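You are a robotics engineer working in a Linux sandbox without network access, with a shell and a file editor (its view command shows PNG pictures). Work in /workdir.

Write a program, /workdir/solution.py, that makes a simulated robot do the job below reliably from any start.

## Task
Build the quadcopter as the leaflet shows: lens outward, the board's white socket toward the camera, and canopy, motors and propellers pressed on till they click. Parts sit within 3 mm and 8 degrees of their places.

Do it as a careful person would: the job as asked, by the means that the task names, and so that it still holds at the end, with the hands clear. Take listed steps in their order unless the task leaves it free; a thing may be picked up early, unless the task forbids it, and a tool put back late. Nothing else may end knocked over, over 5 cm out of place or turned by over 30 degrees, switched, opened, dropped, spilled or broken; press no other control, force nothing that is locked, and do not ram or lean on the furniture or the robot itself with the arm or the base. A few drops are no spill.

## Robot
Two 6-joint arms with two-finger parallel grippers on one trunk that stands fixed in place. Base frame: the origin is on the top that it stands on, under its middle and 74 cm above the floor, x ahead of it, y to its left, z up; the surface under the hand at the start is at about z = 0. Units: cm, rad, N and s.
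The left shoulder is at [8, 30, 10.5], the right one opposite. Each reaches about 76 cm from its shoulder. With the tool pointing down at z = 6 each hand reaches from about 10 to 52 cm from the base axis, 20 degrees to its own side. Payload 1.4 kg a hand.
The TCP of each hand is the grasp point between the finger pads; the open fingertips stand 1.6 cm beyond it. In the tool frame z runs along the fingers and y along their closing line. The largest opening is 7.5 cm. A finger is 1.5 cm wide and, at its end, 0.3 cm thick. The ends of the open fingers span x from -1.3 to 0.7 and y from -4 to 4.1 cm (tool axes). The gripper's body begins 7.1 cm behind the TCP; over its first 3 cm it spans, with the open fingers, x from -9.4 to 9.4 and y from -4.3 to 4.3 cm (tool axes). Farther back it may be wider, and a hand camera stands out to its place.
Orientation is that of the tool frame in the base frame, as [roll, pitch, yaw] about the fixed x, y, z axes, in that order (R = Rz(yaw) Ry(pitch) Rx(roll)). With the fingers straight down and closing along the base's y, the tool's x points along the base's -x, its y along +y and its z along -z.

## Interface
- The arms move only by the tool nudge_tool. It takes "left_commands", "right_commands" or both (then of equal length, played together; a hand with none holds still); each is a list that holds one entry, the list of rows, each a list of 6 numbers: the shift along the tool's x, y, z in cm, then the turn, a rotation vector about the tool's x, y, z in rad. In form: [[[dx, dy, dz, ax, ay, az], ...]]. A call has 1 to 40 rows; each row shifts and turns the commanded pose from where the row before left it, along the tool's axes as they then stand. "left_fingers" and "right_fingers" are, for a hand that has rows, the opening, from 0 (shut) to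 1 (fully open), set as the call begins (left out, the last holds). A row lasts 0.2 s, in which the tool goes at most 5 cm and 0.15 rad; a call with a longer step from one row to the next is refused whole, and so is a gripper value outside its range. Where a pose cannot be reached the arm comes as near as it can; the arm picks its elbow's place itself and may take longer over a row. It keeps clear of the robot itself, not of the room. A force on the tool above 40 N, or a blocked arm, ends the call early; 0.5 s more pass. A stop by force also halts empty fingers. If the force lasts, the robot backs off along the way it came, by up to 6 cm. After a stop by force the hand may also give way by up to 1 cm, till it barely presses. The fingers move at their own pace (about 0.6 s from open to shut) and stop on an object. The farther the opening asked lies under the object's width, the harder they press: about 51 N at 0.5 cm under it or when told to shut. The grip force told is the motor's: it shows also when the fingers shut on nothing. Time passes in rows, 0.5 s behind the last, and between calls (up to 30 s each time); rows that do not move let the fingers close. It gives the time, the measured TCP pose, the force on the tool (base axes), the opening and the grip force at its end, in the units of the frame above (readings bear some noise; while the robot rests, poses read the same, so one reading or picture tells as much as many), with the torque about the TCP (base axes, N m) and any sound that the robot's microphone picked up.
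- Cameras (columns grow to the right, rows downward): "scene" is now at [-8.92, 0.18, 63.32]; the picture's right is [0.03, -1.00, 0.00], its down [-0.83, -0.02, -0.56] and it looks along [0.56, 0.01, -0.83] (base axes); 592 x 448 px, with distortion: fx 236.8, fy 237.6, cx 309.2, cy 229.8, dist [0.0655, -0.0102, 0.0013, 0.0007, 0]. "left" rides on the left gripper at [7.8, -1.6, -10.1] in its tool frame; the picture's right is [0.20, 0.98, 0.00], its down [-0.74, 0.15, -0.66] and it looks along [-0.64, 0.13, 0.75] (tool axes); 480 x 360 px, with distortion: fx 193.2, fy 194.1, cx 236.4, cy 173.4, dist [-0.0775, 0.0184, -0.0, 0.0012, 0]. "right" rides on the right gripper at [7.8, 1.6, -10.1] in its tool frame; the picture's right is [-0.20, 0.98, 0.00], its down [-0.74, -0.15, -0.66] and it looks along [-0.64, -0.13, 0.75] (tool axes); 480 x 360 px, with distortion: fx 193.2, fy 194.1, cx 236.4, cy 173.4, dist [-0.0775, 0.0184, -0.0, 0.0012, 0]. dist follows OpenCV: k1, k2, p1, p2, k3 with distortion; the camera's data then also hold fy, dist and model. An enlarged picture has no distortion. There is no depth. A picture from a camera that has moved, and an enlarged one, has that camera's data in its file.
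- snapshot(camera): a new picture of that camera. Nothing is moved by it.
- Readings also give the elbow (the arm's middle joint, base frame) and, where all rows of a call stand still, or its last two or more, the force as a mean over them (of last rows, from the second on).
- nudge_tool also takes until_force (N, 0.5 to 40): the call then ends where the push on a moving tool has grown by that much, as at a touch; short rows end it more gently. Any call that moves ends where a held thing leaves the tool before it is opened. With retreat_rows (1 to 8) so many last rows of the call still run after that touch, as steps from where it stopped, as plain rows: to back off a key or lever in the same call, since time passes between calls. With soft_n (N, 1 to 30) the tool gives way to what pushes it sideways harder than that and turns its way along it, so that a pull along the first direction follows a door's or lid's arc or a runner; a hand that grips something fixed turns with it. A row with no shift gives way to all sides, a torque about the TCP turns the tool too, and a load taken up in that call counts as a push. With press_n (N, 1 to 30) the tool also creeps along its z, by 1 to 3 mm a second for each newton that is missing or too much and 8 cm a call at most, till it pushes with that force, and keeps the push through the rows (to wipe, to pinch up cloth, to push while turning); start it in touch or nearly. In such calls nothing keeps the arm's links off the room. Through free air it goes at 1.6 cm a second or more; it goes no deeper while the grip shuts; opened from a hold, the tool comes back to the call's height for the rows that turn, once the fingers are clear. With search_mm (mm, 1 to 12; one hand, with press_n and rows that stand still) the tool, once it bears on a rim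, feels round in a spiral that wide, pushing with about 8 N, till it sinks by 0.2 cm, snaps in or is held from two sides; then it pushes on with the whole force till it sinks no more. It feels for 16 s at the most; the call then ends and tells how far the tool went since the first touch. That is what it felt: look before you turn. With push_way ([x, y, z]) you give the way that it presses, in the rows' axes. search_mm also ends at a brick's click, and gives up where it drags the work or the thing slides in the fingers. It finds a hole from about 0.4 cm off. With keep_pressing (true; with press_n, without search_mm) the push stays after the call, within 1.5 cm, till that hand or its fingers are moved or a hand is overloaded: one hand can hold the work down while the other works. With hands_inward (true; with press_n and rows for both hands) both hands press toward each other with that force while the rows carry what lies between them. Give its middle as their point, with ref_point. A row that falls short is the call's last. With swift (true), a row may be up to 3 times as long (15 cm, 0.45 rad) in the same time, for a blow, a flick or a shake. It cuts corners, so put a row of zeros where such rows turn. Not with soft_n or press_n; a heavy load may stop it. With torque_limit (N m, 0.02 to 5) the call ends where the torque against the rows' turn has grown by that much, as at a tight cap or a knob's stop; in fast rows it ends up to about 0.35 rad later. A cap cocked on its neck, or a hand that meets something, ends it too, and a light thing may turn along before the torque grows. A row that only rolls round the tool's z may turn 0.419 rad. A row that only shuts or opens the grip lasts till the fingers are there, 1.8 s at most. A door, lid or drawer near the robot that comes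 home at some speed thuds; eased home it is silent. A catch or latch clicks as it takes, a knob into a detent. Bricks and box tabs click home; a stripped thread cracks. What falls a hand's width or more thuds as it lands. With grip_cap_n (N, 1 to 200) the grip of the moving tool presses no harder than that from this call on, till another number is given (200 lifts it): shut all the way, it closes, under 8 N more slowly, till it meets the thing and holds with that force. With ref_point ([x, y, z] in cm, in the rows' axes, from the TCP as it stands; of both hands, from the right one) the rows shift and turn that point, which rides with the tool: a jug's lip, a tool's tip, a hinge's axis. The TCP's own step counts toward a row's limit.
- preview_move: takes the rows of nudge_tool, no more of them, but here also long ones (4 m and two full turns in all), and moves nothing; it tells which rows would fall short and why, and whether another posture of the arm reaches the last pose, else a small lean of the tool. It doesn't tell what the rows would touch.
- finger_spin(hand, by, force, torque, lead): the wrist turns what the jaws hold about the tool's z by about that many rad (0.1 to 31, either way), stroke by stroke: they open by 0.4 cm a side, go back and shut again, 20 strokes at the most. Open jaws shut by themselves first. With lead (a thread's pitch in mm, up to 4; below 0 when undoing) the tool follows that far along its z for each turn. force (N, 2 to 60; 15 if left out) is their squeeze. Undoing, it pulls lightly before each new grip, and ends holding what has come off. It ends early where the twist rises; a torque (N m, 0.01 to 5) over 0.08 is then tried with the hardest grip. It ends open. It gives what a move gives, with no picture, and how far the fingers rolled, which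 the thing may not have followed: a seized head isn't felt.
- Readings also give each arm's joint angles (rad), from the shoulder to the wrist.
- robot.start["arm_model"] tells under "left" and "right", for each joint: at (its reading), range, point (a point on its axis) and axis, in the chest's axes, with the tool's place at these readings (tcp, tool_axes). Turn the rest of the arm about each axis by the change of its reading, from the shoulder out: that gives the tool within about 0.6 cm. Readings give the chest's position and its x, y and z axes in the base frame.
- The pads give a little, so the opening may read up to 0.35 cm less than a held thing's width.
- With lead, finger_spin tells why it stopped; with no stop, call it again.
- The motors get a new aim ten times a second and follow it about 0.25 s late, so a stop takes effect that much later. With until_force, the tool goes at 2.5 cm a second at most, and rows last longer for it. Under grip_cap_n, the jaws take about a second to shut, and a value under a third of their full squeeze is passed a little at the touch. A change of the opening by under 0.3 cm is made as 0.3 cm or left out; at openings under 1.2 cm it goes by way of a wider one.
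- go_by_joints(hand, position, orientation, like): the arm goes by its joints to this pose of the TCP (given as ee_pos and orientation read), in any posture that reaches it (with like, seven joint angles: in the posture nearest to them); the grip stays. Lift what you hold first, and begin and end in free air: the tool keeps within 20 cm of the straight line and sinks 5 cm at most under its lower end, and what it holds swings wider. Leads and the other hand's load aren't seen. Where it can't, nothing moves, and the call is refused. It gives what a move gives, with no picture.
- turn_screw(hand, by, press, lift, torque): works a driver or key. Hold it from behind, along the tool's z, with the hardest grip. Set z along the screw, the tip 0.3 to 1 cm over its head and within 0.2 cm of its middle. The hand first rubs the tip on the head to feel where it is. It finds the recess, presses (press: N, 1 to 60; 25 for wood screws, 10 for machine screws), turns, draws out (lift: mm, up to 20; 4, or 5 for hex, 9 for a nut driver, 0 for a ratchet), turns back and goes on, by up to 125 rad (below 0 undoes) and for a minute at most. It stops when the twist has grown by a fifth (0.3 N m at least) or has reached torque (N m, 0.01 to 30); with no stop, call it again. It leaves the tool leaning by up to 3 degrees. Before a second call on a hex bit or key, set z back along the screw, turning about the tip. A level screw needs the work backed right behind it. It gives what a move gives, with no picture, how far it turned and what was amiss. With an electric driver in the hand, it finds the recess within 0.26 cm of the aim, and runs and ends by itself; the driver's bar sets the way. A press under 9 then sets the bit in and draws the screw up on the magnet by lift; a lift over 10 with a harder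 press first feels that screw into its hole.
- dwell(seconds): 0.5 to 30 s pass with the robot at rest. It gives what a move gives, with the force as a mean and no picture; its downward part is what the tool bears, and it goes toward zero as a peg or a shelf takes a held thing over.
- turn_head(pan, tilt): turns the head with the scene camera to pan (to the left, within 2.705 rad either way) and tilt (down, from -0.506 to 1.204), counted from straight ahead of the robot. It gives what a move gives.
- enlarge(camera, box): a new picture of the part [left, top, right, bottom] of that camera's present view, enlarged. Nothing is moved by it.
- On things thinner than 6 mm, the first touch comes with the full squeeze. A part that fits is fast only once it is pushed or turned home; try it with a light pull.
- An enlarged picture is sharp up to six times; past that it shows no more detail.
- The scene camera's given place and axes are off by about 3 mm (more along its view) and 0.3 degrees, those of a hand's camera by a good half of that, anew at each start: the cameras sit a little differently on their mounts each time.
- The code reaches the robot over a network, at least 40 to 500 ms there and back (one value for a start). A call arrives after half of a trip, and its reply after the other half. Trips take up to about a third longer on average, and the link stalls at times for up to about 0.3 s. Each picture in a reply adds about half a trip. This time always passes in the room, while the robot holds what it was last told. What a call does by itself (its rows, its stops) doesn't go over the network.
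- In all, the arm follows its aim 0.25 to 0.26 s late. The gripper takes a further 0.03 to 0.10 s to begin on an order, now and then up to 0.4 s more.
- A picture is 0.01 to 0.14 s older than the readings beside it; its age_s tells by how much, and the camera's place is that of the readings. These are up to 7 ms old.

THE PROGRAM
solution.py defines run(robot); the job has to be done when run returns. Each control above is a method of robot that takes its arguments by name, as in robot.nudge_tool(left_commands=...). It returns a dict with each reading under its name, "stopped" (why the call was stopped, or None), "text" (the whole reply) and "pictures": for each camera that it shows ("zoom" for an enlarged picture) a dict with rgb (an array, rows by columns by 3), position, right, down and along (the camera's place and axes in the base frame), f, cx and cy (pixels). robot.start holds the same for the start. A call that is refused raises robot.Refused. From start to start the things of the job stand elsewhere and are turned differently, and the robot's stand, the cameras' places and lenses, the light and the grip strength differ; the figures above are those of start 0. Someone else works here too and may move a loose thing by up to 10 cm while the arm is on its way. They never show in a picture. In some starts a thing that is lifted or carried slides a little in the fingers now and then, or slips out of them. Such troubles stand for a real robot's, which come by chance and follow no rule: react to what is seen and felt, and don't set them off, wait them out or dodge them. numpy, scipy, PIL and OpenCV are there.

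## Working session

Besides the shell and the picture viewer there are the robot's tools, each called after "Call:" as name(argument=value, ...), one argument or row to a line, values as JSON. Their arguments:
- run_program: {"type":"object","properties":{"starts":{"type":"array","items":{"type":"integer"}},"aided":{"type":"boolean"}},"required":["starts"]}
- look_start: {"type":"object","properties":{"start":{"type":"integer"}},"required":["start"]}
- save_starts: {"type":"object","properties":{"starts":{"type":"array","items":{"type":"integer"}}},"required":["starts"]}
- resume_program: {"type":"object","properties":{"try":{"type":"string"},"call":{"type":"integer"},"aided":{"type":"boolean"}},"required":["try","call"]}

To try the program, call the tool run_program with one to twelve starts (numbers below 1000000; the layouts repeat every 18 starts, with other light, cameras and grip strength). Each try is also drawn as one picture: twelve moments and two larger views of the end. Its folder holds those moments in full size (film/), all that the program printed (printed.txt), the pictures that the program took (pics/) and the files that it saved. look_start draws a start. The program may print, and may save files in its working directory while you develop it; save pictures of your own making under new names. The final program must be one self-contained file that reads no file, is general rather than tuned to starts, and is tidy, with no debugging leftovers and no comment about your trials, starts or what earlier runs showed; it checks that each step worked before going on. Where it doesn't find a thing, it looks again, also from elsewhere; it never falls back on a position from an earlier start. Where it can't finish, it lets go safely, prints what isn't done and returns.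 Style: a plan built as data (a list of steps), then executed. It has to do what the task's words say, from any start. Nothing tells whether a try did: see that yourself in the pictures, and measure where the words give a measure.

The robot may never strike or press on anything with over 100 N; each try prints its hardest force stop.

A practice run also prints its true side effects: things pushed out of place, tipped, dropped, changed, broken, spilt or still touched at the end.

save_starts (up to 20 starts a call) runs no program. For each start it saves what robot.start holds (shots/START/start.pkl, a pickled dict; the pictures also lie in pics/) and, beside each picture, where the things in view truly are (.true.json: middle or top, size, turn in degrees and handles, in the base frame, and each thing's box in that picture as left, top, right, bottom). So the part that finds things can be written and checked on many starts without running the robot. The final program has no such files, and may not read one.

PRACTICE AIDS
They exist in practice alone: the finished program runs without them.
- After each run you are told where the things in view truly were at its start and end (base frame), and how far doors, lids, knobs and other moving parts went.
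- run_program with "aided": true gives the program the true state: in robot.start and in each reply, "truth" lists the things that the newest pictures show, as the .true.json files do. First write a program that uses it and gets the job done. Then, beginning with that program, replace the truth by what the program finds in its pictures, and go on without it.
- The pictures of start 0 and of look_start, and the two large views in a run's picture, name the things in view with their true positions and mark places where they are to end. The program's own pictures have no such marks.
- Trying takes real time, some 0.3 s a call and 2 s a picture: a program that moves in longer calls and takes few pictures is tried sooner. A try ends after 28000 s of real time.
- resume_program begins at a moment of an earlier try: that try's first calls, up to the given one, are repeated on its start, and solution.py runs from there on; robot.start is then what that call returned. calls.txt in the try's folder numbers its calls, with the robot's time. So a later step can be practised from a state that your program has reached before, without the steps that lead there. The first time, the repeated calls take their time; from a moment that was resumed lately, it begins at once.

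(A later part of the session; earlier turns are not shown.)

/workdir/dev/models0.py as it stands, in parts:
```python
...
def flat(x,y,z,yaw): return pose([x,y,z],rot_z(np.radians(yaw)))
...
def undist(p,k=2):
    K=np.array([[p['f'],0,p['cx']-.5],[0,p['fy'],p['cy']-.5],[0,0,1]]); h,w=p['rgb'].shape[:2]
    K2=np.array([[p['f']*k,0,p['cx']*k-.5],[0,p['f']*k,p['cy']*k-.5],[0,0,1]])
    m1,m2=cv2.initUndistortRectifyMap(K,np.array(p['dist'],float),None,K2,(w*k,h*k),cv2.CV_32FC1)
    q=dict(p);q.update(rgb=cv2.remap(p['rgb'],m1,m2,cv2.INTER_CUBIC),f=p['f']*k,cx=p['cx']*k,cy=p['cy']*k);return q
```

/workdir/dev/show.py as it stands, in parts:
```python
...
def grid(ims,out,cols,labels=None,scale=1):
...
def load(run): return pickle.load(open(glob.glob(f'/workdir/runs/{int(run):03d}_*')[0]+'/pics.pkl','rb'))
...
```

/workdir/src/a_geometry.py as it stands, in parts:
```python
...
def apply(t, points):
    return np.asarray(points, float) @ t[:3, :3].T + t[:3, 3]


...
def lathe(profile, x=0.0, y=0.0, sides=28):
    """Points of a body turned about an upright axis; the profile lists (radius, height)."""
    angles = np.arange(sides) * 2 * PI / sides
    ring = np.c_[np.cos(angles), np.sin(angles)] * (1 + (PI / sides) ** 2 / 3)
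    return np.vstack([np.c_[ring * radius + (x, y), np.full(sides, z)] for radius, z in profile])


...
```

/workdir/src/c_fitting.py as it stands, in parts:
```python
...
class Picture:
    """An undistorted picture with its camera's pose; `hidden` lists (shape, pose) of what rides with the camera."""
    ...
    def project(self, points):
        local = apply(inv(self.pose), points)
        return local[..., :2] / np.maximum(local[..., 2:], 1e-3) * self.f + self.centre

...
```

```bash
cd /workdir && cat dev/lib0.py dev/devtools.py dev/show.py mont.py; cat solution.py
```

```text
import numpy as np, time, pickle
from kin import *
np.set_printoptions(precision=3,suppress=True,linewidth=160)
CAMP={'left':np.array([7.8,-1.6,-10.1]),'right':np.array([7.8,1.6,-10.1])}
class Bot:
    def __init__(s,robot):
        s.r=robot; s.last=robot.start; s.log=open('log.txt','w'); s.pics=[]
        s.truth=robot.start.get('truth',[])
    def say(s,*a): print(*a,file=s.log,flush=True)
    def call(s,name,**k):
        r=getattr(s.r,name)(**k)
        if 'left_ee_pos' in r: s.last=r
        if r.get('stopped'): s.say('STOPPED',r['stopped'])
        for key in r:
            if 'reach' in key or 'sound' in key or 'heard' in key: s.say('   ',key,r[key])
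        return r
    def pose(s,h):
        return np.array(s.last[h+'_ee_pos']),Rot.from_euler('xyz',s.last[h+'_orientation']).as_matrix()
    def q(s,h): return np.delete(np.array(s.last[h+'_joint angles']),2)
    def rows(s,p0,R0_,p1,R1,step=4,turn=0.14):
        rv=Rot.from_matrix(R0_.T@R1).as_rotvec()
        n=int(max(1,np.ceil(np.linalg.norm(p1-p0)/step),np.ceil(np.linalg.norm(rv)/turn)))
        out=[];R=R0_
        for i in range(n):
            out.append([float(x) for x in np.r_[R.T@(p1-p0)/n,rv/n]])
            R=R@Rot.from_rotvec(rv/n).as_matrix()
        return out
    def move(s,h,p,R,step=4,fingers=None,hold=0,**k):
        p0,R0_=s.pose(h)
        rows=s.rows(p0,R0_,np.array(p,float),R,step)+[[0]*6]*hold
        if fingers is not None: k[h+'_fingers']=fingers
        return s.call('nudge_tool',**{h+'_commands':[rows]},**k)
    def grip(s,h,f,n=4,**k):
        return s.call('nudge_tool',**{h+'_commands':[[[0]*6]*n],h+'_fingers':f},**k)
    def go(s,h,p,R):
        q=ik(h,np.array(p,float),R)
        if margin(q)<0: s.say('unreachable',p,q); return None
        return s.call('go_by_joints',hand=h,position=[float(x) for x in p],orientation=[float(x) for x in Rot.from_matrix(R).as_euler('xyz')],like=[float(x) for x in np.insert(q,2,0)])
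    def snap(s,c,tag=''):
        r=s.call('snapshot',camera=c); p=dict(r['pictures'][c]); p.update(tag=tag,cam=c,zoom=False,state={k:v for k,v in s.last.items() if k not in('pictures','text','arm_model')},truth=r.get('truth')); s.pics.append(p); return p
    def zoom(s,c,box,tag=''):
        r=s.call('enlarge',camera=c,box=[int(round(b)) for b in box]); p=dict(r['pictures']['zoom']); p.update(tag=tag,cam=c,zoom=True,box=box,state={k:v for k,v in s.last.items() if k not in('pictures','text','arm_model')},truth=r.get('truth')); s.pics.append(p); return p
    def save(s): pickle.dump(s.pics,open('pics.pkl','wb'))
    def thing(s,name,i=0): return [t for t in s.truth if name in t['name']][i]
def proj(p,X):
    d=np.array(X)-p['position']; return np.array([p['cx']+p['f']*(d@p['right'])/(d@p['along']),p['cy']+p['f']*(d@p['down'])/(d@p['along'])])
def boxat(c,w,W=480,H=360):
    h=w*H/W; x=np.clip(c[0]-w/2,0,W-w); y=np.clip(c[1]-h/2,0,H-h); return [x,y,x+w,y+h]
import glob, pickle, json, sys
def loadsrc(ns, upto='z'):
    for f in sorted(glob.glob('/workdir/src/*.py')):
        if f.split('/')[-1][0]<=upto: exec(compile(open(f).read(),f,'exec'),ns)
loadsrc(globals())
from show import grid, load
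np.set_printoptions(precision=3,suppress=True,linewidth=170)
def draw(pic,items,k=1,gain=1.3,cols=((255,255,0),(255,0,255),(0,255,0),(255,255,255))):
    im=np.clip(pic.rgb*gain,0,255).astype('u1')
    if k!=1: im=cv2.resize(im,None,fx=k,fy=k,interpolation=cv2.INTER_CUBIC)
    for i,(sh,T) in enumerate(items):
        l=outline(pic,sh,T,[x for j,x in enumerate(items) if j!=i],count=900)
        for (x,y),w in zip((l.pixels+0.5)*k-0.5,l.weights):
            im[int(round(y)),int(round(x))]=cols[i%4] if w>0.5 else (255,80,80)
    return im
def filepic(path):
    j=json.load(open(path.replace('.png','.json'))); j['rgb']=cv2.imread(path)[:,:,::-1].copy(); return j
def fitparams(build,params,free,groups,iters=4,reach=(6,4,3,3),verbose=True,sig=0.3,doubt=(1,1,1,.1,.1,.1)):
    """groups: list of [pictures, pose, others]; joint fit of poses and params"""
    P=dict(params)
    for it in range(iters):
        keys=set(G[4] if len(G)>4 else None for G in groups); B_=lambda Q:{k:(build(Q) if k is None else build(Q,k)) for k in keys}
        SH=B_(P); n=len(free); H=np.eye(n)/sig**2; g=-np.array([P[k]-params[k] for k in free])/sig**2
        SH2=[]
        for k in free:
            Q=dict(P);Q[k]+=0.004;SH2.append(B_(Q))
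        for G in groups:
            key=G[4] if len(G)>4 else None; sh=SH[key]; sh2=[x[key] for x in SH2]
            pics,T=G[0],G[1]; oth=G[2] if len(G)>2 else ()
            f=fit_edges(pics,sh,T,np.array(G[3] if len(G)>3 else doubt),oth,reaches=(reach[it],),count=900);G[1]=T=f.pose
            Js=[];ws=[];rs=[]
            for p in pics:
                l=outline(p,sh,T,oth,900)
                if not len(l.points): continue
                off,st=edge_candidates(p,l,reach[it])
                v=st*np.exp(-0.5*(off/(reach[it]/2.2))**2);su=v.sum(1)
                loc=apply(inv(T),l.points)
                # which edge each point lies on
                A=sh.ends[:,0];B=sh.ends[:,1]-A
                t=np.clip(np.einsum('nek,ek->ne',loc[:,None]-A,B)/(B*B).sum(1),0,1)
                e=np.linalg.norm(A+t[...,None]*B-loc[:,None],axis=2).argmin(1); t=t[np.arange(len(e)),e]
                Jp=np.zeros((len(e),n))
                for i,s2 in enumerate(sh2):
                    d=np.zeros((len(e),3))
                    for o in np.unique(sh.owner[e]):
                        m=sh.owner[e]==o; c=s2.solids[o].corners
                        for end,wt in((0,1-t[m]),(1,t[m])):
                            X=sh.ends[e[m],end]; d[m]+=wt[:,None]*(c[np.linalg.norm(X[:,None]-c,axis=2).argmin(1)]-X)
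                    Jp[:,i]=((p.project(apply(T,loc+d))-l.pixels)*l.normals).sum(1)/0.004
                Js.append(np.c_[slopes(p,l,T[:3,3]),Jp]);ws.append(l.weights*su/(su+.15));rs.append((v*off).sum(1)/(su+1e-9))
            J=np.vstack(Js);w=np.concatenate(ws);r=np.concatenate(rs)
            A=J.T@(J*w[:,None]);b=J.T@(w*r);A[:6,:6]+=np.diag(1/np.square(G[3] if len(G)>3 else doubt))
            K=A[6:,:6]@np.linalg.inv(A[:6,:6]);H+=A[6:,6:]-K@A[:6,6:];g+=b[6:]-K@b[:6]
            if verbose and it==iters-1: print('match %.2f rms %.2f'%(f.match,np.sqrt((w*r*r).sum()/w.sum())),end='; ')
        d=np.linalg.solve(H,g)
        for k,x in zip(free,d):P[k]+=x
    sd=np.sqrt(np.diag(np.linalg.inv(H)))
    if verbose: print('\n'+', '.join('%s=%.3f(%.3f)'%(k,P[k],s) for k,s in zip(free,sd)))
    return P

def toolpose(p,h):
    st=p['state']; return pose(st[h+'_ee_pos'],Rotation.from_euler('xyz',st[h+'_orientation']).as_matrix())
import pickle,sys,glob,numpy as np
from PIL import Image,ImageDraw
def grid(ims,out,cols,labels=None,scale=1):
    ims=[Image.fromarray(i) if isinstance(i,np.ndarray) else i for i in ims]
    if scale!=1: ims=[i.resize((int(i.width*scale),int(i.height*scale)),Image.LANCZOS) for i in ims]
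    w=max(i.width for i in ims);h=max(i.height for i in ims)
    M=Image.new('RGB',(w*cols,h*((len(ims)+cols-1)//cols)))
    for k,i in enumerate(ims):
        if labels: ImageDraw.Draw(i).text((2,2),str(labels[k]),fill=(255,255,0))
        M.paste(i,((k%cols)*w,(k//cols)*h))
    M.save(out)
def load(run): return pickle.load(open(glob.glob(f'/workdir/runs/{int(run):03d}_*')[0]+'/pics.pkl','rb'))
if __name__=='__main__':
    P=load(sys.argv[1]); idx=[int(i) for i in sys.argv[4:]]
    grid([P[i]['rgb'] for i in idx],'/workdir/tmp/a.png',int(sys.argv[2]),[f"{i} {P[i]['tag']}" for i in idx],float(sys.argv[3]))
import sys
from PIL import Image, ImageDraw
def mont(files, out, cols=2, scale=1.0, label=True):
    ims=[Image.open(f).convert('RGB') for f in files]
    ims=[i.resize((int(i.width*scale),int(i.height*scale)),Image.LANCZOS) if scale!=1 else i for i in ims]
    w=max(i.width for i in ims); h=max(i.height for i in ims)
    rows=(len(ims)+cols-1)//cols
    M=Image.new('RGB',(w*cols,h*rows))
    for k,i in enumerate(ims):
        if label:
            ImageDraw.Draw(i).text((2,2),'/'.join(files[k].split('/')[-3:]),fill=(255,255,0))
        M.paste(i,((k%cols)*w,(k//cols)*h))
    M.save(out)
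if __name__=='__main__':
    mont(sys.argv[4:],sys.argv[1],int(sys.argv[2]),float(sys.argv[3]))
import sys; sys.path.insert(0,'/workdir/dev')
from lib0 import *
def run(robot):
    b=Bot(robot)
    f=b.thing('frame'); c=np.array(f['centre']); fy=np.radians(f['yaw'])
    def shot(h,tag,w=230):
        s=b.pics[-1] if 0 else None
        p,R=b.pose(h); cam=dict(position=p+R@CAMP[h],right=R@[0.2*(1 if h=='left' else -1),.98,0],down=R@[-.74,.15*(1 if h=='left' else -1),-.66],along=R@[-.64,.13*(1 if h=='left' else -1),.75],f=193,cx=236,cy=173)
        b.zoom(h,boxat(proj(cam,c),w),tag)
    for h,home,y0 in (('left',[25,30,12],-0.9),('right',[25,-30,12],0.9)):
        for yaw,t,z in ((0,0,8),(1.6,0,8),(-1.6,0,8),(0,.4,8),(0,-.5,9),(1.5,.4,8),(-1.5,-.4,9),(0,0,12)):
            R=down(y0+yaw)@Ry(t); p=c+[0,0,z-2]+R[:,0]*2
            if b.go(h,p,R) is None: continue
            shot(h,'pose',280)
        R=down(y0); p=c+[0,0,3.5]+R[:,0]*1; b.go(h,p+[0,0,2],R); b.move(h,p,R)
        shot(h,'step 0 0')
        if h=='left':
          for ax in range(3):
            for d in [0.04]*4+[-0.04]*5+[0.1,0.1,-0.1,-0.1]:
                row=[0]*6; row[ax]=d
                b.call('nudge_tool',**{h+'_commands':[[row]]}); shot(h,'step %d %g'%(ax,d))
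        for d in (-1,1,-.3,.3,.3,.3,-.6):
            b.call('nudge_tool',**{h+'_commands':[[[0,0,d,0,0,0]]]}); shot(h,'step %d %g'%(2,d))
        for d in (.01,.01,-.01,-.01,-.01):
            b.call('nudge_tool',**{h+'_commands':[[[0,0,0,0,0,d]]]}); shot(h,'step %d %g'%(5,d))
        b.move(h,p+[0,0,5],R)
        b.go(h,home,down(0))
    b.save()
```

```bash
cd /workdir && cat dev/models0.py | head -60; python3 - <<'E'
import json
t=json.load(open('shots/0/pics/000_scene.true.json')) if False else None
E
ls shots/0 shots/0/pics; cat shots/0/pics/*scene*.true.json | head -c 3500
```

```text
from devtools import *
FP=dict(cup=6.2,cupR=1.22,cupr=1.0,cupTop=2.4,cupBot=0.7,plateTop=1.1,plateBot=0.8,px=2.6,py0=-5.8,py1=5.6,arm=0.65,
 tx0=1.3,tx1=1.5,ty0=2.8,ty1=3.0,tside=1.2,trayTop=1.6,qx0=1.55,qx1=2.5,qy0=1.5,qy1=2.3,postTop=2.9,peg=1.85,collarR=0.28,collarTop=3.2,pegR=0.14,pegMid=3.8,pegTop=4.05,
 kx1=1.2,ky0=-5.55,ky1=-3.35,kw=0.2,pocketTop=1.8)
def frame(P):
    g=lambda k:P[k]; S=[]
    S.append(Solid(box(both(g('px')),(g('py0'),g('py1')),(g('plateBot'),g('plateTop'))),'teal'))
    for sx,sy in itertools.product((-1,1),repeat=2):
        x,y=sx*g('cup'),sy*g('cup')
        S.append(Solid(lathe([(g('cupR'),g('cupBot')),(g('cupR'),g('cupTop'))],x,y),'teal'))
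        S.append(Solid(lathe([(g('cupr'),g('cupTop')-0.01),(g('cupr'),g('cupTop')+0.002)],x,y),'hollow',faint=True))
        S.append(Solid(box((1.5,g('cup')*2**.5-1),both(g('arm')),(g('plateBot'),g('plateTop')))@rot_z(np.arctan2(sy,sx)).T,'teal'))
        S.append(Solid(box((sx*g('tx0'),sx*g('tx1')),(sy*g('tside'),sy*g('ty1')),(g('plateTop'),g('trayTop'))),'teal'))
        S.append(Solid(box((sx*g('qx0'),sx*g('qx1')),(sy*g('qy0'),sy*g('qy1')),(g('plateTop'),g('postTop'))),'teal'))
        S.append(Solid(lathe([(g('collarR'),g('postTop')),(g('collarR'),g('collarTop'))],sx*g('peg'),sy*g('peg'),12),'teal'))
        S.append(Solid(lathe([(g('pegR'),g('collarTop')),(g('pegR'),g('pegMid')),(0.03,g('pegTop'))],sx*g('peg'),sy*g('peg'),12),'teal',smooth=True))
    for s in(-1,1):
        S.append(Solid(box(both(g('tx1')),(s*g('ty0'),s*g('ty1')),(g('plateTop'),g('trayTop'))),'teal'))
        S.append(Solid(box((s*g('kx1'),s*(g('kx1')-g('kw'))),(g('ky0'),g('ky1')),(g('plateTop'),g('pocketTop'))),'teal'))
    S.append(Solid(box(both(g('kx1')),(g('ky0'),g('ky0')+g('kw')),(g('plateTop'),g('pocketTop'))),'teal'))
    S.append(Solid(box(both(g('kx1')),(g('ky1'),g('ky1')-g('kw')),(g('plateTop'),g('pocketTop'))),'teal'))
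    return Shape(S)
BP=dict(w=1.25,l=2.75,h=1.6,r=0.22,cap=2.25,yw=1.24,yr=0.15)
def battery(P):
    S=[]
    def prism(w,z0,z1,r,y0,y1):
        b=box(both(w),(-9,9),(z0,z1),r); b=b[np.abs(b[:,1])<=9-r+1e-6]; b[:,1]=np.where(b[:,1]<0,y0,y1); return b
    S.append(Solid(prism(P['yw'],0.01,P['h']-0.01,P['yr'],-P['cap'],P['cap']),'yellow'))
    for s in(-1,1):
        b=box(both(P['w']),both(P['l']),(0,P['h']),P['r']); b[:,1]=s*np.maximum(b[:,1],P['cap'])
        S.append(Solid(b,'black'))
    return Shape(S)
OP=dict(a=2.2,t=0.16,cw=0.8,cy0=-0.8,cy1=0.8,ch=1.2,cr=0.08,sw=0.75,sy0=-1.95,sy1=-1.45,sh=0.55,hole=1.85,hr=0.2,kx=1.55,ky=0.7,ks=0.2,kh=0.25,k0=0.0)
def board(P):
    S=[Solid(box(both(P['a']),both(P['a']),(0,P['t'])),'green'),
       Solid(box(both(P['cw']),(P['cy0'],P['cy1']),(P['t']-0.1,P['ch']),P['cr']),'grey'),
       Solid(box(both(P['sw']),(P['sy0'],P['sy1']),(P['t'],P['sh'])),'white')]
    for sx,sy in itertools.product((-1,1),repeat=2):
        S.append(Solid(lathe([(P['hr'],P['t']-0.01),(P['hr'],P['t']+0.002)],sx*P['hole'],sy*P['hole'],16),'hollow',faint=True))
    for sx,k in itertools.product((-1,1),(-1,0,1)):
        S.append(Solid(box(both(P['ks']),both(P['ks']),(P['t'],P['kh']))+[sx*P['kx'],k*P['ky']+P['k0'],0],'black'))
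    return Shape(S)
CP=dict(w=0.95,d=0.9,h=2.4,r=0.08,lr=0.6,lz=1.6,ll=1.65)
def camera(P):
    lens=lathe([(P['lr'],P['d']),(P['lr'],P['ll'])])@rot_x(PI/2).T+[0,0,P['lz']]
    return Shape([Solid(box(both(P['w']),both(P['d']),(0,P['h']),P['r']),'grey'),Solid(lens,'black')])
NP=dict(a=2.5,b=2.5,h1=1.7,h=2.5,ta=1.7,tb=1.7)
def canopy(P):
    return Shape([Solid(np.vstack([box(both(P['a']),both(P['b']),(0,P['h1'])),box(both(P['ta']),both(P['tb']),(P['h1'],P['h']))]),'white')])
MP=dict(r=0.9,r2=0.9,mid=1.1,top=2.2,sr=0.25,h=3.0,c=0.06,c2=0.06,sc=0.05)
def motor(P):
    return Shape([Solid(lathe([(P['r']-P['c'],0),(P['r'],P['c']),(P['r'],P['mid'])]),'black',smooth=True),
      Solid(lathe([(P['r2'],P['mid']),(P['r2'],P['top']-P['c2']),(P['r2']-P['c2'],P['top'])]),'red',smooth=True),
      Solid(lathe([(P['sr'],P['top']),(P['sr'],P['h']-P['sc']),(P['sr']-P['sc'],P['h'])],sides=16),'grey',smooth=True)])
def initfit(P,idx,sh,T0,span=2.5):
    out=[]
    for i in idx:
        pic=Picture(P[i]); T,sc=slide_onto(pic,sh,T0,span)
        f=fit_edges([pic],sh,T,np.array([1,1,1,.05,.05,.05]),reaches=(20,10,6))
        out.append([[pic],f.pose]); print(i,'%.2f %.2f'%(sc,f.match),step_between(T0,f.pose))
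shots/0:
pics
start.pkl

shots/0/pics:
000_left.json
000_left.png
000_left.true.json
000_right.json
000_right.png
000_right.true.json
000_scene.json
000_scene.png
000_scene.true.json
{"time_s": 0.0, "things": [{"name": "quadcopter frame", "centre": [31.3, 10.9, 2.0], "size": [14.8, 14.8, 4.0], "yaw": -85.0, "tilt": 0, "foot_top_z": [0.0, 4.1], "box": [254, 212, 304, 255]}, {"name": "flight battery", "centre": [20.2, 25.4, 0.8], "size": [2.5, 5.5, 1.6], "yaw": 55.0, "tilt": 0, "foot_top_z": [0.0, 1.6], "box": [216, 255, 237, 276]}, {"name": "flight board", "centre": [30.6, 27.8, 1.9], "size": [4.4, 4.4, 1.2], "yaw": -68.0, "tilt": 0, "foot_top_z": [1.3, 2.5], "box": [217, 226, 234, 242]}, {"name": "quadcopter motor", "centre": [17.7, 3.0, 0.9], "size": [1.8, 1.8, 3.0], "yaw": -11.0, "tilt": 90, "foot_top_z": [0.0, 1.8], "box": [299, 270, 307, 282]}, {"name": "quadcopter motor", "centre": [38.2, 44.3, 0.9], "size": [1.8, 1.8, 3.0], "yaw": -13.0, "tilt": 90, "foot_top_z": [0.0, 1.8], "box": [175, 210, 184, 219]}, {"name": "quadcopter motor", "centre": [42.3, 33.1, 0.9], "size": [1.8, 1.8, 3.0], "yaw": -11.0, "tilt": 90, "foot_top_z": [0.0, 1.8], "box": [214, 202, 222, 211]}, {"name": "quadcopter motor", "centre": [16.8, 17.7, 0.9], "size": [1.8, 1.8, 3.0], "yaw": 158.0, "tilt": 90, "foot_top_z": [0.0, 1.8], "box": [246, 270, 256, 282]}, {"name": "orange propeller", "centre": [29.3, -3.1, 0.6], "size": [8.8, 1.5, 1.1], "yaw": -118.0, "tilt": 0, "foot_top_z": [0.0, 1.1], "box": [312, 235, 338, 248]}, {"name": "blue propeller", "centre": [14.1, -6.6, 0.6], "size": [8.8, 1.5, 1.1], "yaw": -10.0, "tilt": 0, "foot_top_z": [0.0, 1.1], "box": [333, 274, 341, 305]}, {"name": "orange propeller", "centre": [44.9, 2.2, 0.6], "size": [8.8, 1.5, 1.1], "yaw": 130.0, "tilt": 0, "foot_top_z":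 [0.0, 1.1], "box": [298, 196, 319, 208]}, {"name": "blue propeller", "centre": [33.7, -29.1, 1.5], "size": [8.8, 1.5, 1.1], "yaw": -109.0, "tilt": 0, "foot_top_z": [0.9, 2.0], "box": [393, 224, 422, 235]}, {"name": "white canopy", "centre": [46.5, 13.1, 1.3], "size": [5.0, 5.0, 2.5], "yaw": -85.0, "tilt": 0, "foot_top_z": [0.0, 2.5], "box": [270, 190, 285, 204]}, {"name": "board rest", "centre": [30.6, 27.8, 0.7], "size": [6.0, 6.0, 1.3], "yaw": -68.0, "tilt": 0, "foot_top_z": [0.0, 1.3], "box": [215, 226, 238, 247]}, {"name": "propeller board", "centre": [33.0, -19.6, 0.8], "size": [22.0, 11.0, 1.5], "yaw": -120.0, "tilt": 0, "foot_top_z": [0.0, 1.5], "box": [338, 207, 417, 263]}, {"name": "quadcopter leaflet", "centre": [61.8, 6.7, 13.3], "size": [42.0, 19.3, 26.5], "yaw": -89.0, "tilt": 0, "foot_top_z": [0.0, 26.5], "box": [227, 89, 365, 188]}]}
```

View /workdir/start0/pics/000_scene.png

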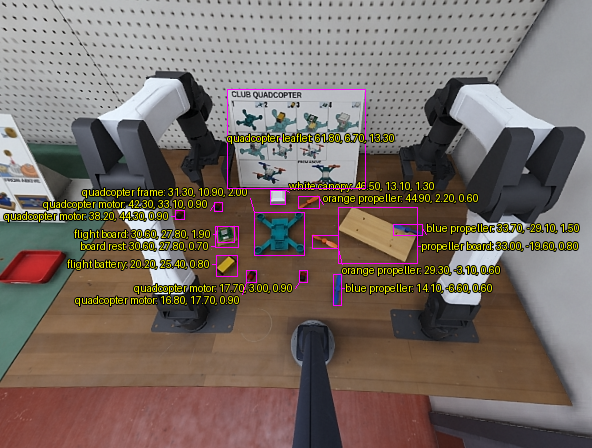

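```bash
cd /workdir && sed -n 60,200p dev/models0.py; cat > tmp/m.py <<'E'
import sys; sys.path.insert(0,'/workdir/dev')
from models0 import *
import json,pickle
for s in (0,3,7,11):
    st=pickle.load(open(f'/workdir/shots/{s}/start.pkl','rb'))
    d=st['pictures']['scene']
    print({k:v for k,v in d.items() if k!='rgb'})
    break
for s in range(18):
    t=json.load(open(f'/workdir/shots/{s}/pics/000_scene.true.json'))['things']
    for h in('left','right'):
        for x in json.load(open(f'/workdir/shots/{s}/pics/000_{h}.true.json'))['things']:
            if not any(y['centre']==x['centre'] for y in t): t.append(x)
    print(s,' '.join('%s(%.0f,%.0f,%.0f|%.0f%s)'%(x['name'].replace('quadcopter ','').replace('flight ','').replace(' propeller','').replace('white ','')[:6],*x['centre'],x['yaw'],'' if x['tilt'] in(0,90) else ' t%d'%x['tilt']) for x in t))
E
python3 tmp/m.py
```

```text
        out.append([[pic],f.pose]); print(i,'%.2f %.2f'%(sc,f.match),step_between(T0,f.pose))
    return out
def lying(c,yaw):
    R=rot_z(np.radians(yaw))@rot_y(PI/2); return pose(np.array(c)-R@[0,0,1.5],R)
def flat(x,y,z,yaw): return pose([x,y,z],rot_z(np.radians(yaw)))
RS=[0.55,1.2,2.0,2.8,3.6,4.4]
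PP=dict(r=0.6,h=1.1,z=0.65,th=0.04,tip=4.4,**{f'c{i}':c for i,c in enumerate([.3,.5,.65,.7,.62,.45])},**{f't{i}':t for i,t in enumerate([.5,.5,.45,.35,.3,.25])})
def prop(P,key=('orange',1)):
    col,sg=key; S=[Solid(lathe([(P['r'],0),(P['r'],P['h'])]),col)]
    secs=[]
    for i,x in enumerate(RS[:-1]+[P['tip']]):
        secs.append(box((x,x),both(P[f'c{i}']),both(P['th']))[:4]@rot_x(sg*P[f't{i}']).T+[0,0,P['z']])
    for a in (0,PI):
        for i in range(len(secs)-1): S.append(Solid(np.vstack(secs[i:i+2])@rot_z(a).T,col,smooth=True))
    return Shape(S)
ZS=[1.6,1.3,0,-1.6,-3.5,-5.8,-7.1]
GP=dict(ztip=1.6,**{f'a{i}':v for i,v in enumerate([.35,.55,.65,.7,.7,.7,.7])},**{f'b{i}':v for i,v in enumerate([-.35,-.5,-1.2,-2.2,-4.4,-9.2,-9.3])},
   **{f'o{i}':v for i,v in enumerate([.2,.3,.55,1.2,2.0,2.9,2.9])},**{f'p{i}':v for i,v in enumerate([.2,.3,.5,.8,1.2,1.5,1.5])},**{f'n{i}':v for i,v in enumerate([0,0,0,.05,.15,.3,.3])})
def fingers(P,w):
    S=[]
    for s in(-1,1):
        secs=[np.array([[P[f'a{i}'],s*(w/2+P[f'n{i}']),z],[P[f'b{i}'],s*(w/2+P[f'n{i}']),z],[P[f'a{i}'],s*(w/2+P[f'o{i}']),z],[P[f'b{i}'],s*(w/2+P[f'p{i}']),z]]) for i,z in enumerate([P['ztip']]+ZS[1:])]
        for i in range(len(secs)-1): S.append(Solid(np.vstack(secs[i:i+2]),'black',smooth=True))
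    return Shape(S)
ZS=[1.6,1.45,0.7,-0.3,-1.6,-3.2,-4.6]
GP=dict(ztip=1.6,**{f'a{i}':v for i,v in enumerate([.35,.5,.6,.65,.7,.7,.7])},**{f'b{i}':v for i,v in enumerate([-.35,-.5,-0.9,-1.5,-2.4,-4.2,-6.4])},
   **{f'o{i}':v for i,v in enumerate([.15,.22,.35,.5,1.1,1.7,2.2])},**{f'p{i}':v for i,v in enumerate([.15,.22,.35,.5,.8,1.0,1.2])},**{f'n{i}':v for i,v in enumerate([0.03,0,0,0.02,.1,.2,.3])})
def undist(p,k=2):
    K=np.array([[p['f'],0,p['cx']-.5],[0,p['fy'],p['cy']-.5],[0,0,1]]); h,w=p['rgb'].shape[:2]
    K2=np.array([[p['f']*k,0,p['cx']*k-.5],[0,p['f']*k,p['cy']*k-.5],[0,0,1]])
    m1,m2=cv2.initUndistortRectifyMap(K,np.array(p['dist'],float),None,K2,(w*k,h*k),cv2.CV_32FC1)
    q=dict(p);q.update(rgb=cv2.remap(p['rgb'],m1,m2,cv2.INTER_CUBIC),f=p['f']*k,cx=p['cx']*k,cy=p['cy']*k);return q
{'position': array([-8.92,  0.18, 63.32]), 'right': array([ 0.025, -1.   ,  0.   ]), 'down': array([-0.83 , -0.021, -0.557]), 'along': array([ 0.557,  0.014, -0.83 ]), 'f': 236.8, 'cx': 309.2, 'cy': 229.8, 'fy': 237.6, 'dist': array([ 0.066, -0.01 ,  0.001,  0.001,  0.   ]), 'model': 'radial', 'age_s': 0.018}
0 frame(31,11,2|-85) batter(20,25,1|55) board(31,28,2|-68) motor(18,3,1|-11) motor(38,44,1|-13) motor(42,33,1|-11) motor(17,18,1|158) orange(29,-3,1|-118) blue(14,-7,1|-10) orange(45,2,1|130) blue(34,-29,2|-109) canopy(46,13,1|-85) board (31,28,1|-68) propel(33,-20,1|-120) leafle(62,7,13|-89)
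1 frame(23,7,2|-81) batter(31,34,1|176) board(36,24,2|-122) camera(23,33,1|50) motor(38,15,1|-116) motor(45,46,1|5) motor(35,10,1|155) motor(47,17,1|178) orange(42,-30,1|14) blue(18,-15,1|-137) orange(41,4,1|-96) blue(34,-14,2|95) canopy(46,-2,1|-90) board (36,24,1|-122) propel(35,-14,1|-90) leafle(61,10,13|-90)
2 frame(17,-3,2|89) batter(13,10,1|-75) board(39,20,2|-106) camera(32,16,1|5) motor(40,-3,1|-32) motor(32,8,1|-39) motor(32,29,1|-79) motor(27,15,1|151) orange(14,-20,1|4) blue(28,-22,2|-114 t4) orange(39,-10,1|-173) blue(22,-18,1|-89) canopy(44,-28,1|-166) board (39,20,1|-106) propel(31,-26,1|-88) leafle(56,1,13|-91)
3 frame(22,16,2|55) batter(45,38,1|36) board(46,27,2|-94) camera(38,26,1|-112) motor(39,38,1|-59) motor(37,5,1|-2) motor(48,21,1|-126) motor(34,31,1|-52) orange(41,0,2|4) blue(25,-26,1|18) orange(39,18,1|25) blue(42,-7,2|166) canopy(44,10,1|-104) board (46,27,1|-94) propel(42,-9,1|-82) leafle(62,12,13|-90)
4 frame(18,-9,2|98) batter(40,20,1|-148) board(38,9,2|-61) camera(28,4,1|-114) motor(11,3,1|-41) motor(45,11,1|-150) motor(22,6,1|174) motor(35,-0,1|175) blue(44,-15,1|122) orange(32,-13,1|-85) blue(50,-43,1|-14) canopy(41,-29,1|-64) propel(23,-34,1|-64) board (38,9,1|-61) leafle(61,-10,13|-90) scrap (19,56,1|-90)
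5 frame(28,1,2|99) batter(43,25,1|-83) board(44,16,2|-97) camera(45,8,1|23) motor(42,-7,1|3) motor(51,34,1|148) motor(23,14,1|-145) motor(32,20,1|2) orange(39,1,1|89) blue(20,-14,1|-178) orange(41,-18,2|105 t1) blue(16,-21,1|-41) canopy(46,0,1|71) propel(41,-26,1|-75) board (44,16,1|-97) leafle(61,0,13|-90)
6 frame(27,-2,2|-93) batter(33,20,1|169) board(40,23,2|-96) camera(31,35,1|-56) motor(31,26,1|24) motor(22,19,1|49) motor(16,10,1|93) motor(50,24,1|-45) orange(43,8,1|-113) blue(54,-30,1|43) orange(15,-23,1|173) blue(42,-6,1|-180) canopy(23,-36,1|14) board (40,23,1|-96) propel(35,-24,1|-90) leafle(60,-1,13|-93)
7 frame(14,-0,2|-82) batter(40,6,1|44) board(31,5,2|-96) camera(25,38,1|39) motor(41,17,1|89) motor(21,14,1|-65) motor(48,28,1|-92) motor(15,20,1|101) orange(29,18,1|37) blue(23,-36,1|-14) orange(30,-27,2|15) blue(21,-14,1|-106) canopy(46,-1,1|-81) propel(35,-24,1|-90) board (31,5,1|-96) leafle(62,2,13|-91)
8 frame(41,-3,2|-79) batter(19,17,1|-58) board(36,11,2|-102) camera(29,27,1|121) motor(23,32,1|47) motor(50,22,1|-134) motor(26,2,1|41) motor(23,-5,1|11) orange(49,-35,1|135) blue(19,8,1|-54) orange(14,-7,1|25) blue(29,-39,1|139) canopy(45,-24,1|-27) propel(35,-24,1|-90) board (36,11,1|-102) leafle(61,-3,13|-90)
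9 frame(17,2,2|-93) batter(30,33,1|117) board(35,17,2|-60) camera(40,25,1|50) motor(30,2,1|-177) motor(18,13,1|-59) motor(30,-4,1|-124) motor(6,10,1|-67) orange(38,-28,1|141) blue(-0,-20,1|-135) orange(13,-22,1|91) blue(24,-27,2|161) canopy(35,-13,1|-88) board (35,17,1|-60) propel(25,-26,1|-88) leafle(51,0,13|-90)
10 frame(15,-3,2|-1) batter(36,29,1|-34) board(40,8,2|-94) camera(34,-6,1|-121) motor(47,-24,1|-145) motor(29,-7,1|25) motor(22,9,1|-98) motor(44,-6,1|19) orange(54,-36,1|20) blue(14,-47,1|17) orange(20,-18,1|171) blue(44,-34,1|-104) canopy(41,-17,1|155) propel(35,-34,1|-90) board (40,8,1|-94) leafle(62,-8,13|-92)
11 frame(17,3,2|81) batter(28,20,1|106) board(39,24,2|-99) camera(17,16,1|-130) motor(25,31,1|29) motor(12,17,1|-60) motor(42,15,1|63) orange(20,-12,1|-112) blue(43,-28,1|95) orange(37,3,1|142) blue(24,-37,1|12) canopy(12,-16,1|-86) board (39,24,1|-99) propel(30,-20,1|-90) leafle(56,5,13|-90)
12 frame(25,-3,2|97) batter(40,27,1|-6) board(34,10,2|-89) camera(24,22,1|98) motor(39,17,1|175) motor(32,29,1|-155) motor(31,22,1|-36) motor(31,17,1|-80) orange(34,-36,2|13) blue(19,-19,1|114) orange(44,-8,1|-28) blue(45,1,1|160) canopy(53,-29,1|86) propel(33,-25,1|-96) board (34,10,1|-89) leafle(62,1,13|-90)
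13 frame(33,14,2|-93) batter(21,37,1|-150) board(37,33,2|-99) camera(48,11,1|-43) motor(12,11,1|112) motor(18,26,1|120) motor(45,28,1|116) motor(47,0,1|4) orange(32,-13,2|-69) blue(25,-16,1|-3 t7) orange(21,2,1|73) blue(52,-19,1|78) canopy(44,-8,1|-99) board (37,33,1|-99) propel(33,-12,1|-84) leafle(61,12,13|-90)
14 frame(37,-8,2|-102) batter(12,-9,1|-58) board(38,10,2|-80) camera(11,16,1|64) motor(45,15,1|-110) motor(22,-2,1|-114) motor(16,5,1|73) motor(21,-7,1|-101) orange(48,-46,1|-16) blue(21,-33,1|-68) orange(44,-36,1|58) blue(17,-20,1|42) canopy(45,-24,1|-73) propel(35,-34,1|-90) board (38,10,1|-80) leafle(62,-7,13|-89)
15 frame(39,8,2|81) batter(37,35,1|96) board(40,26,2|-116) camera(22,1,1|-150) motor(48,37,1|30) motor(15,30,1|35) motor(28,12,1|98) motor(13,12,1|-164) orange(21,16,1|104) blue(26,-10,1|0 t6) orange(22,-30,1|-6) blue(16,5,1|0) canopy(52,-19,1|131) board (40,26,1|-116) propel(35,-14,1|-90) leafle(60,11,13|-89)
16 frame(18,5,2|-170) batter(44,3,1|-7) board(32,20,2|-88) camera(46,21,1|-28) motor(18,21,1|-83) motor(14,22,1|47) motor(44,27,1|119) motor(33,-2,1|14) orange(44,-21,1|122) blue(19,-16,1|23) orange(24,-36,1|35) blue(48,-36,1|54) canopy(40,-6,1|74) propel(35,-24,1|-90) board (32,20,1|-88) leafle(60,4,13|-92)
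17 frame(30,10,2|-90) batter(34,22,1|-79) board(37,32,2|-77) camera(44,25,1|45) motor(20,-1,1|-74) motor(25,23,1|-41) motor(46,8,1|178) motor(33,41,1|164) orange(37,-4,1|-68 t18) blue(39,-25,2|111) orange(12,-16,1|-1) blue(18,-7,1|-23) canopy(46,-11,1|-31) board (37,32,1|-77) propel(35,-16,1|-91) leafle(62,9,13|-89)
```

```bash
cd /workdir && cat > tmp/m.py <<'E'
import sys; sys.path.insert(0,'/workdir/dev')
from models0 import *
import json,pickle
ims=[]
for s in (0,9):
    st=pickle.load(open(f'/workdir/shots/{s}/start.pkl','rb'))
    p=Picture(undist(st['pictures']['scene'],1.5))
    im=p.rgb.astype('u1').copy()
    for r in (3,5,7):
        for q in p.project(lathe([(r,0)],sides=60)): cv2.circle(im,(int(q[0]),int(q[1])),0,(255,255,0),-1)
    for z in range(0,50,5):
        q=p.project(np.array([0,0,z])); cv2.circle(im,(int(q[0]),int(q[1])),2,(255,0,0),-1)
    t=[x for x in json.load(open(f'/workdir/shots/{s}/pics/000_scene.true.json'))['things'] if 'leaflet' in x['name']][0]
    T=flat(*t['centre'][:2],0,t['yaw']+90)
    for q in p.project(apply(T,[[x,y,z] for y in(-21,21) for x,z in((-9.65,0),(-4,26.5),(0,26.5),(4,26.5),(9.65,26.5))])): cv2.circle(im,(int(q[0]),int(q[1])),2,(255,0,255),-1)
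    ims.append(im)
grid(ims,'tmp/a.png',2)
E
python3 tmp/m.py
```

```text
Traceback (most recent call last):
  File "/workdir/tmp/m.py", line 7, in <module>
    p=Picture(undist(st['pictures']['scene'],1.5))
              ~~~~~~^^^^^^^^^^^^^^^^^^^^^^^^^^^^^
  File "/workdir/dev/models0.py", line 90, in undist
    m1,m2=cv2.initUndistortRectifyMap(K,np.array(p['dist'],float),None,K2,(w*k,h*k),cv2.CV_32FC1)
          ~~~~~~~~~~~~~~~~~~~~~~~~~~~^^^^^^^^^^^^^^^^^^^^^^^^^^^^^^^^^^^^^^^^^^^^^^^^^^^^^^^^^^^^
cv2.error: OpenCV(4.12.0) :-1: error: (-5:Bad argument) in function 'initUndistortRectifyMap'
> Overload resolution failed:
>  - Can't parse 'size'. Sequence item with index 0 has a wrong type
>  - Can't parse 'size'. Sequence item with index 0 has a wrong type
```

View /workdir/tmp/a.png

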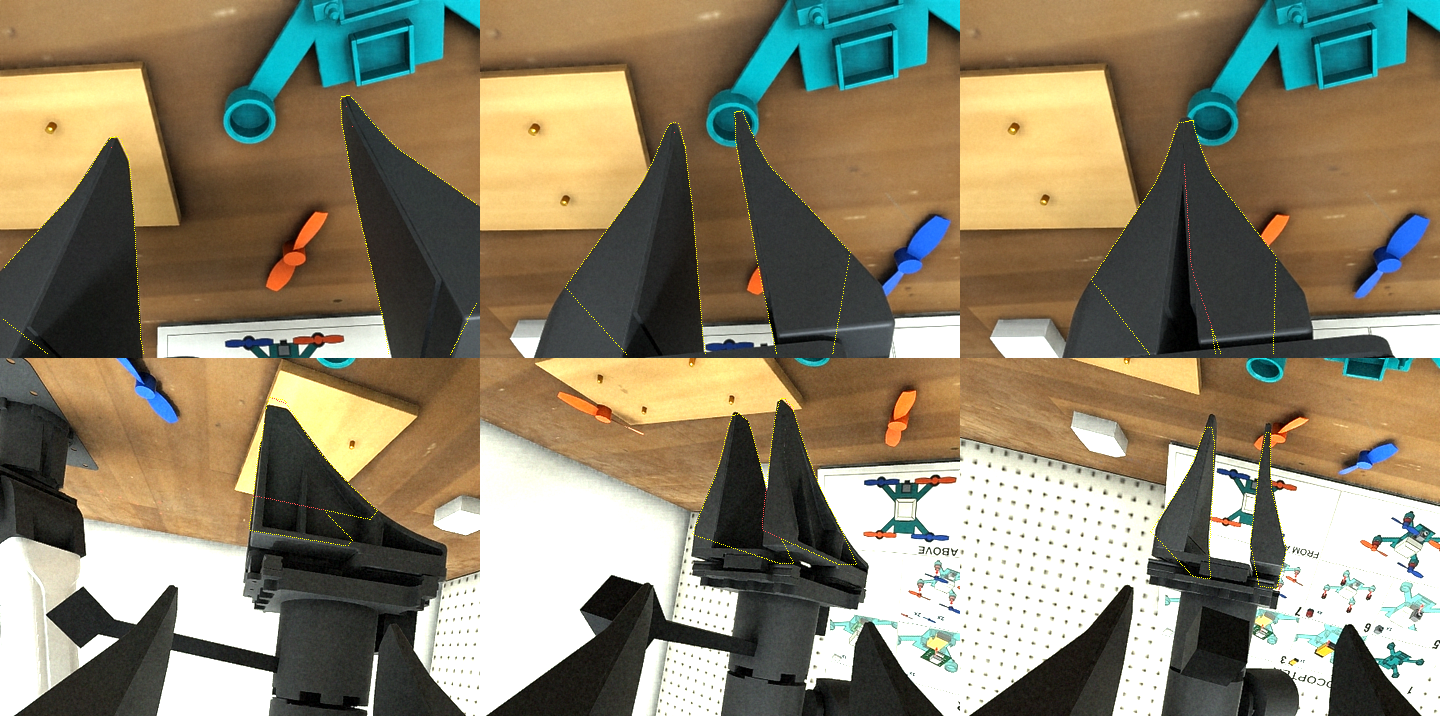

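```bash
cd /workdir && sed -i "s/(w\*k,h\*k),cv2.CV_32FC1/(int(w*k),int(h*k)),cv2.CV_32FC1/" dev/models0.py && python3 tmp/m.py && echo ok
```

```text
ok
```

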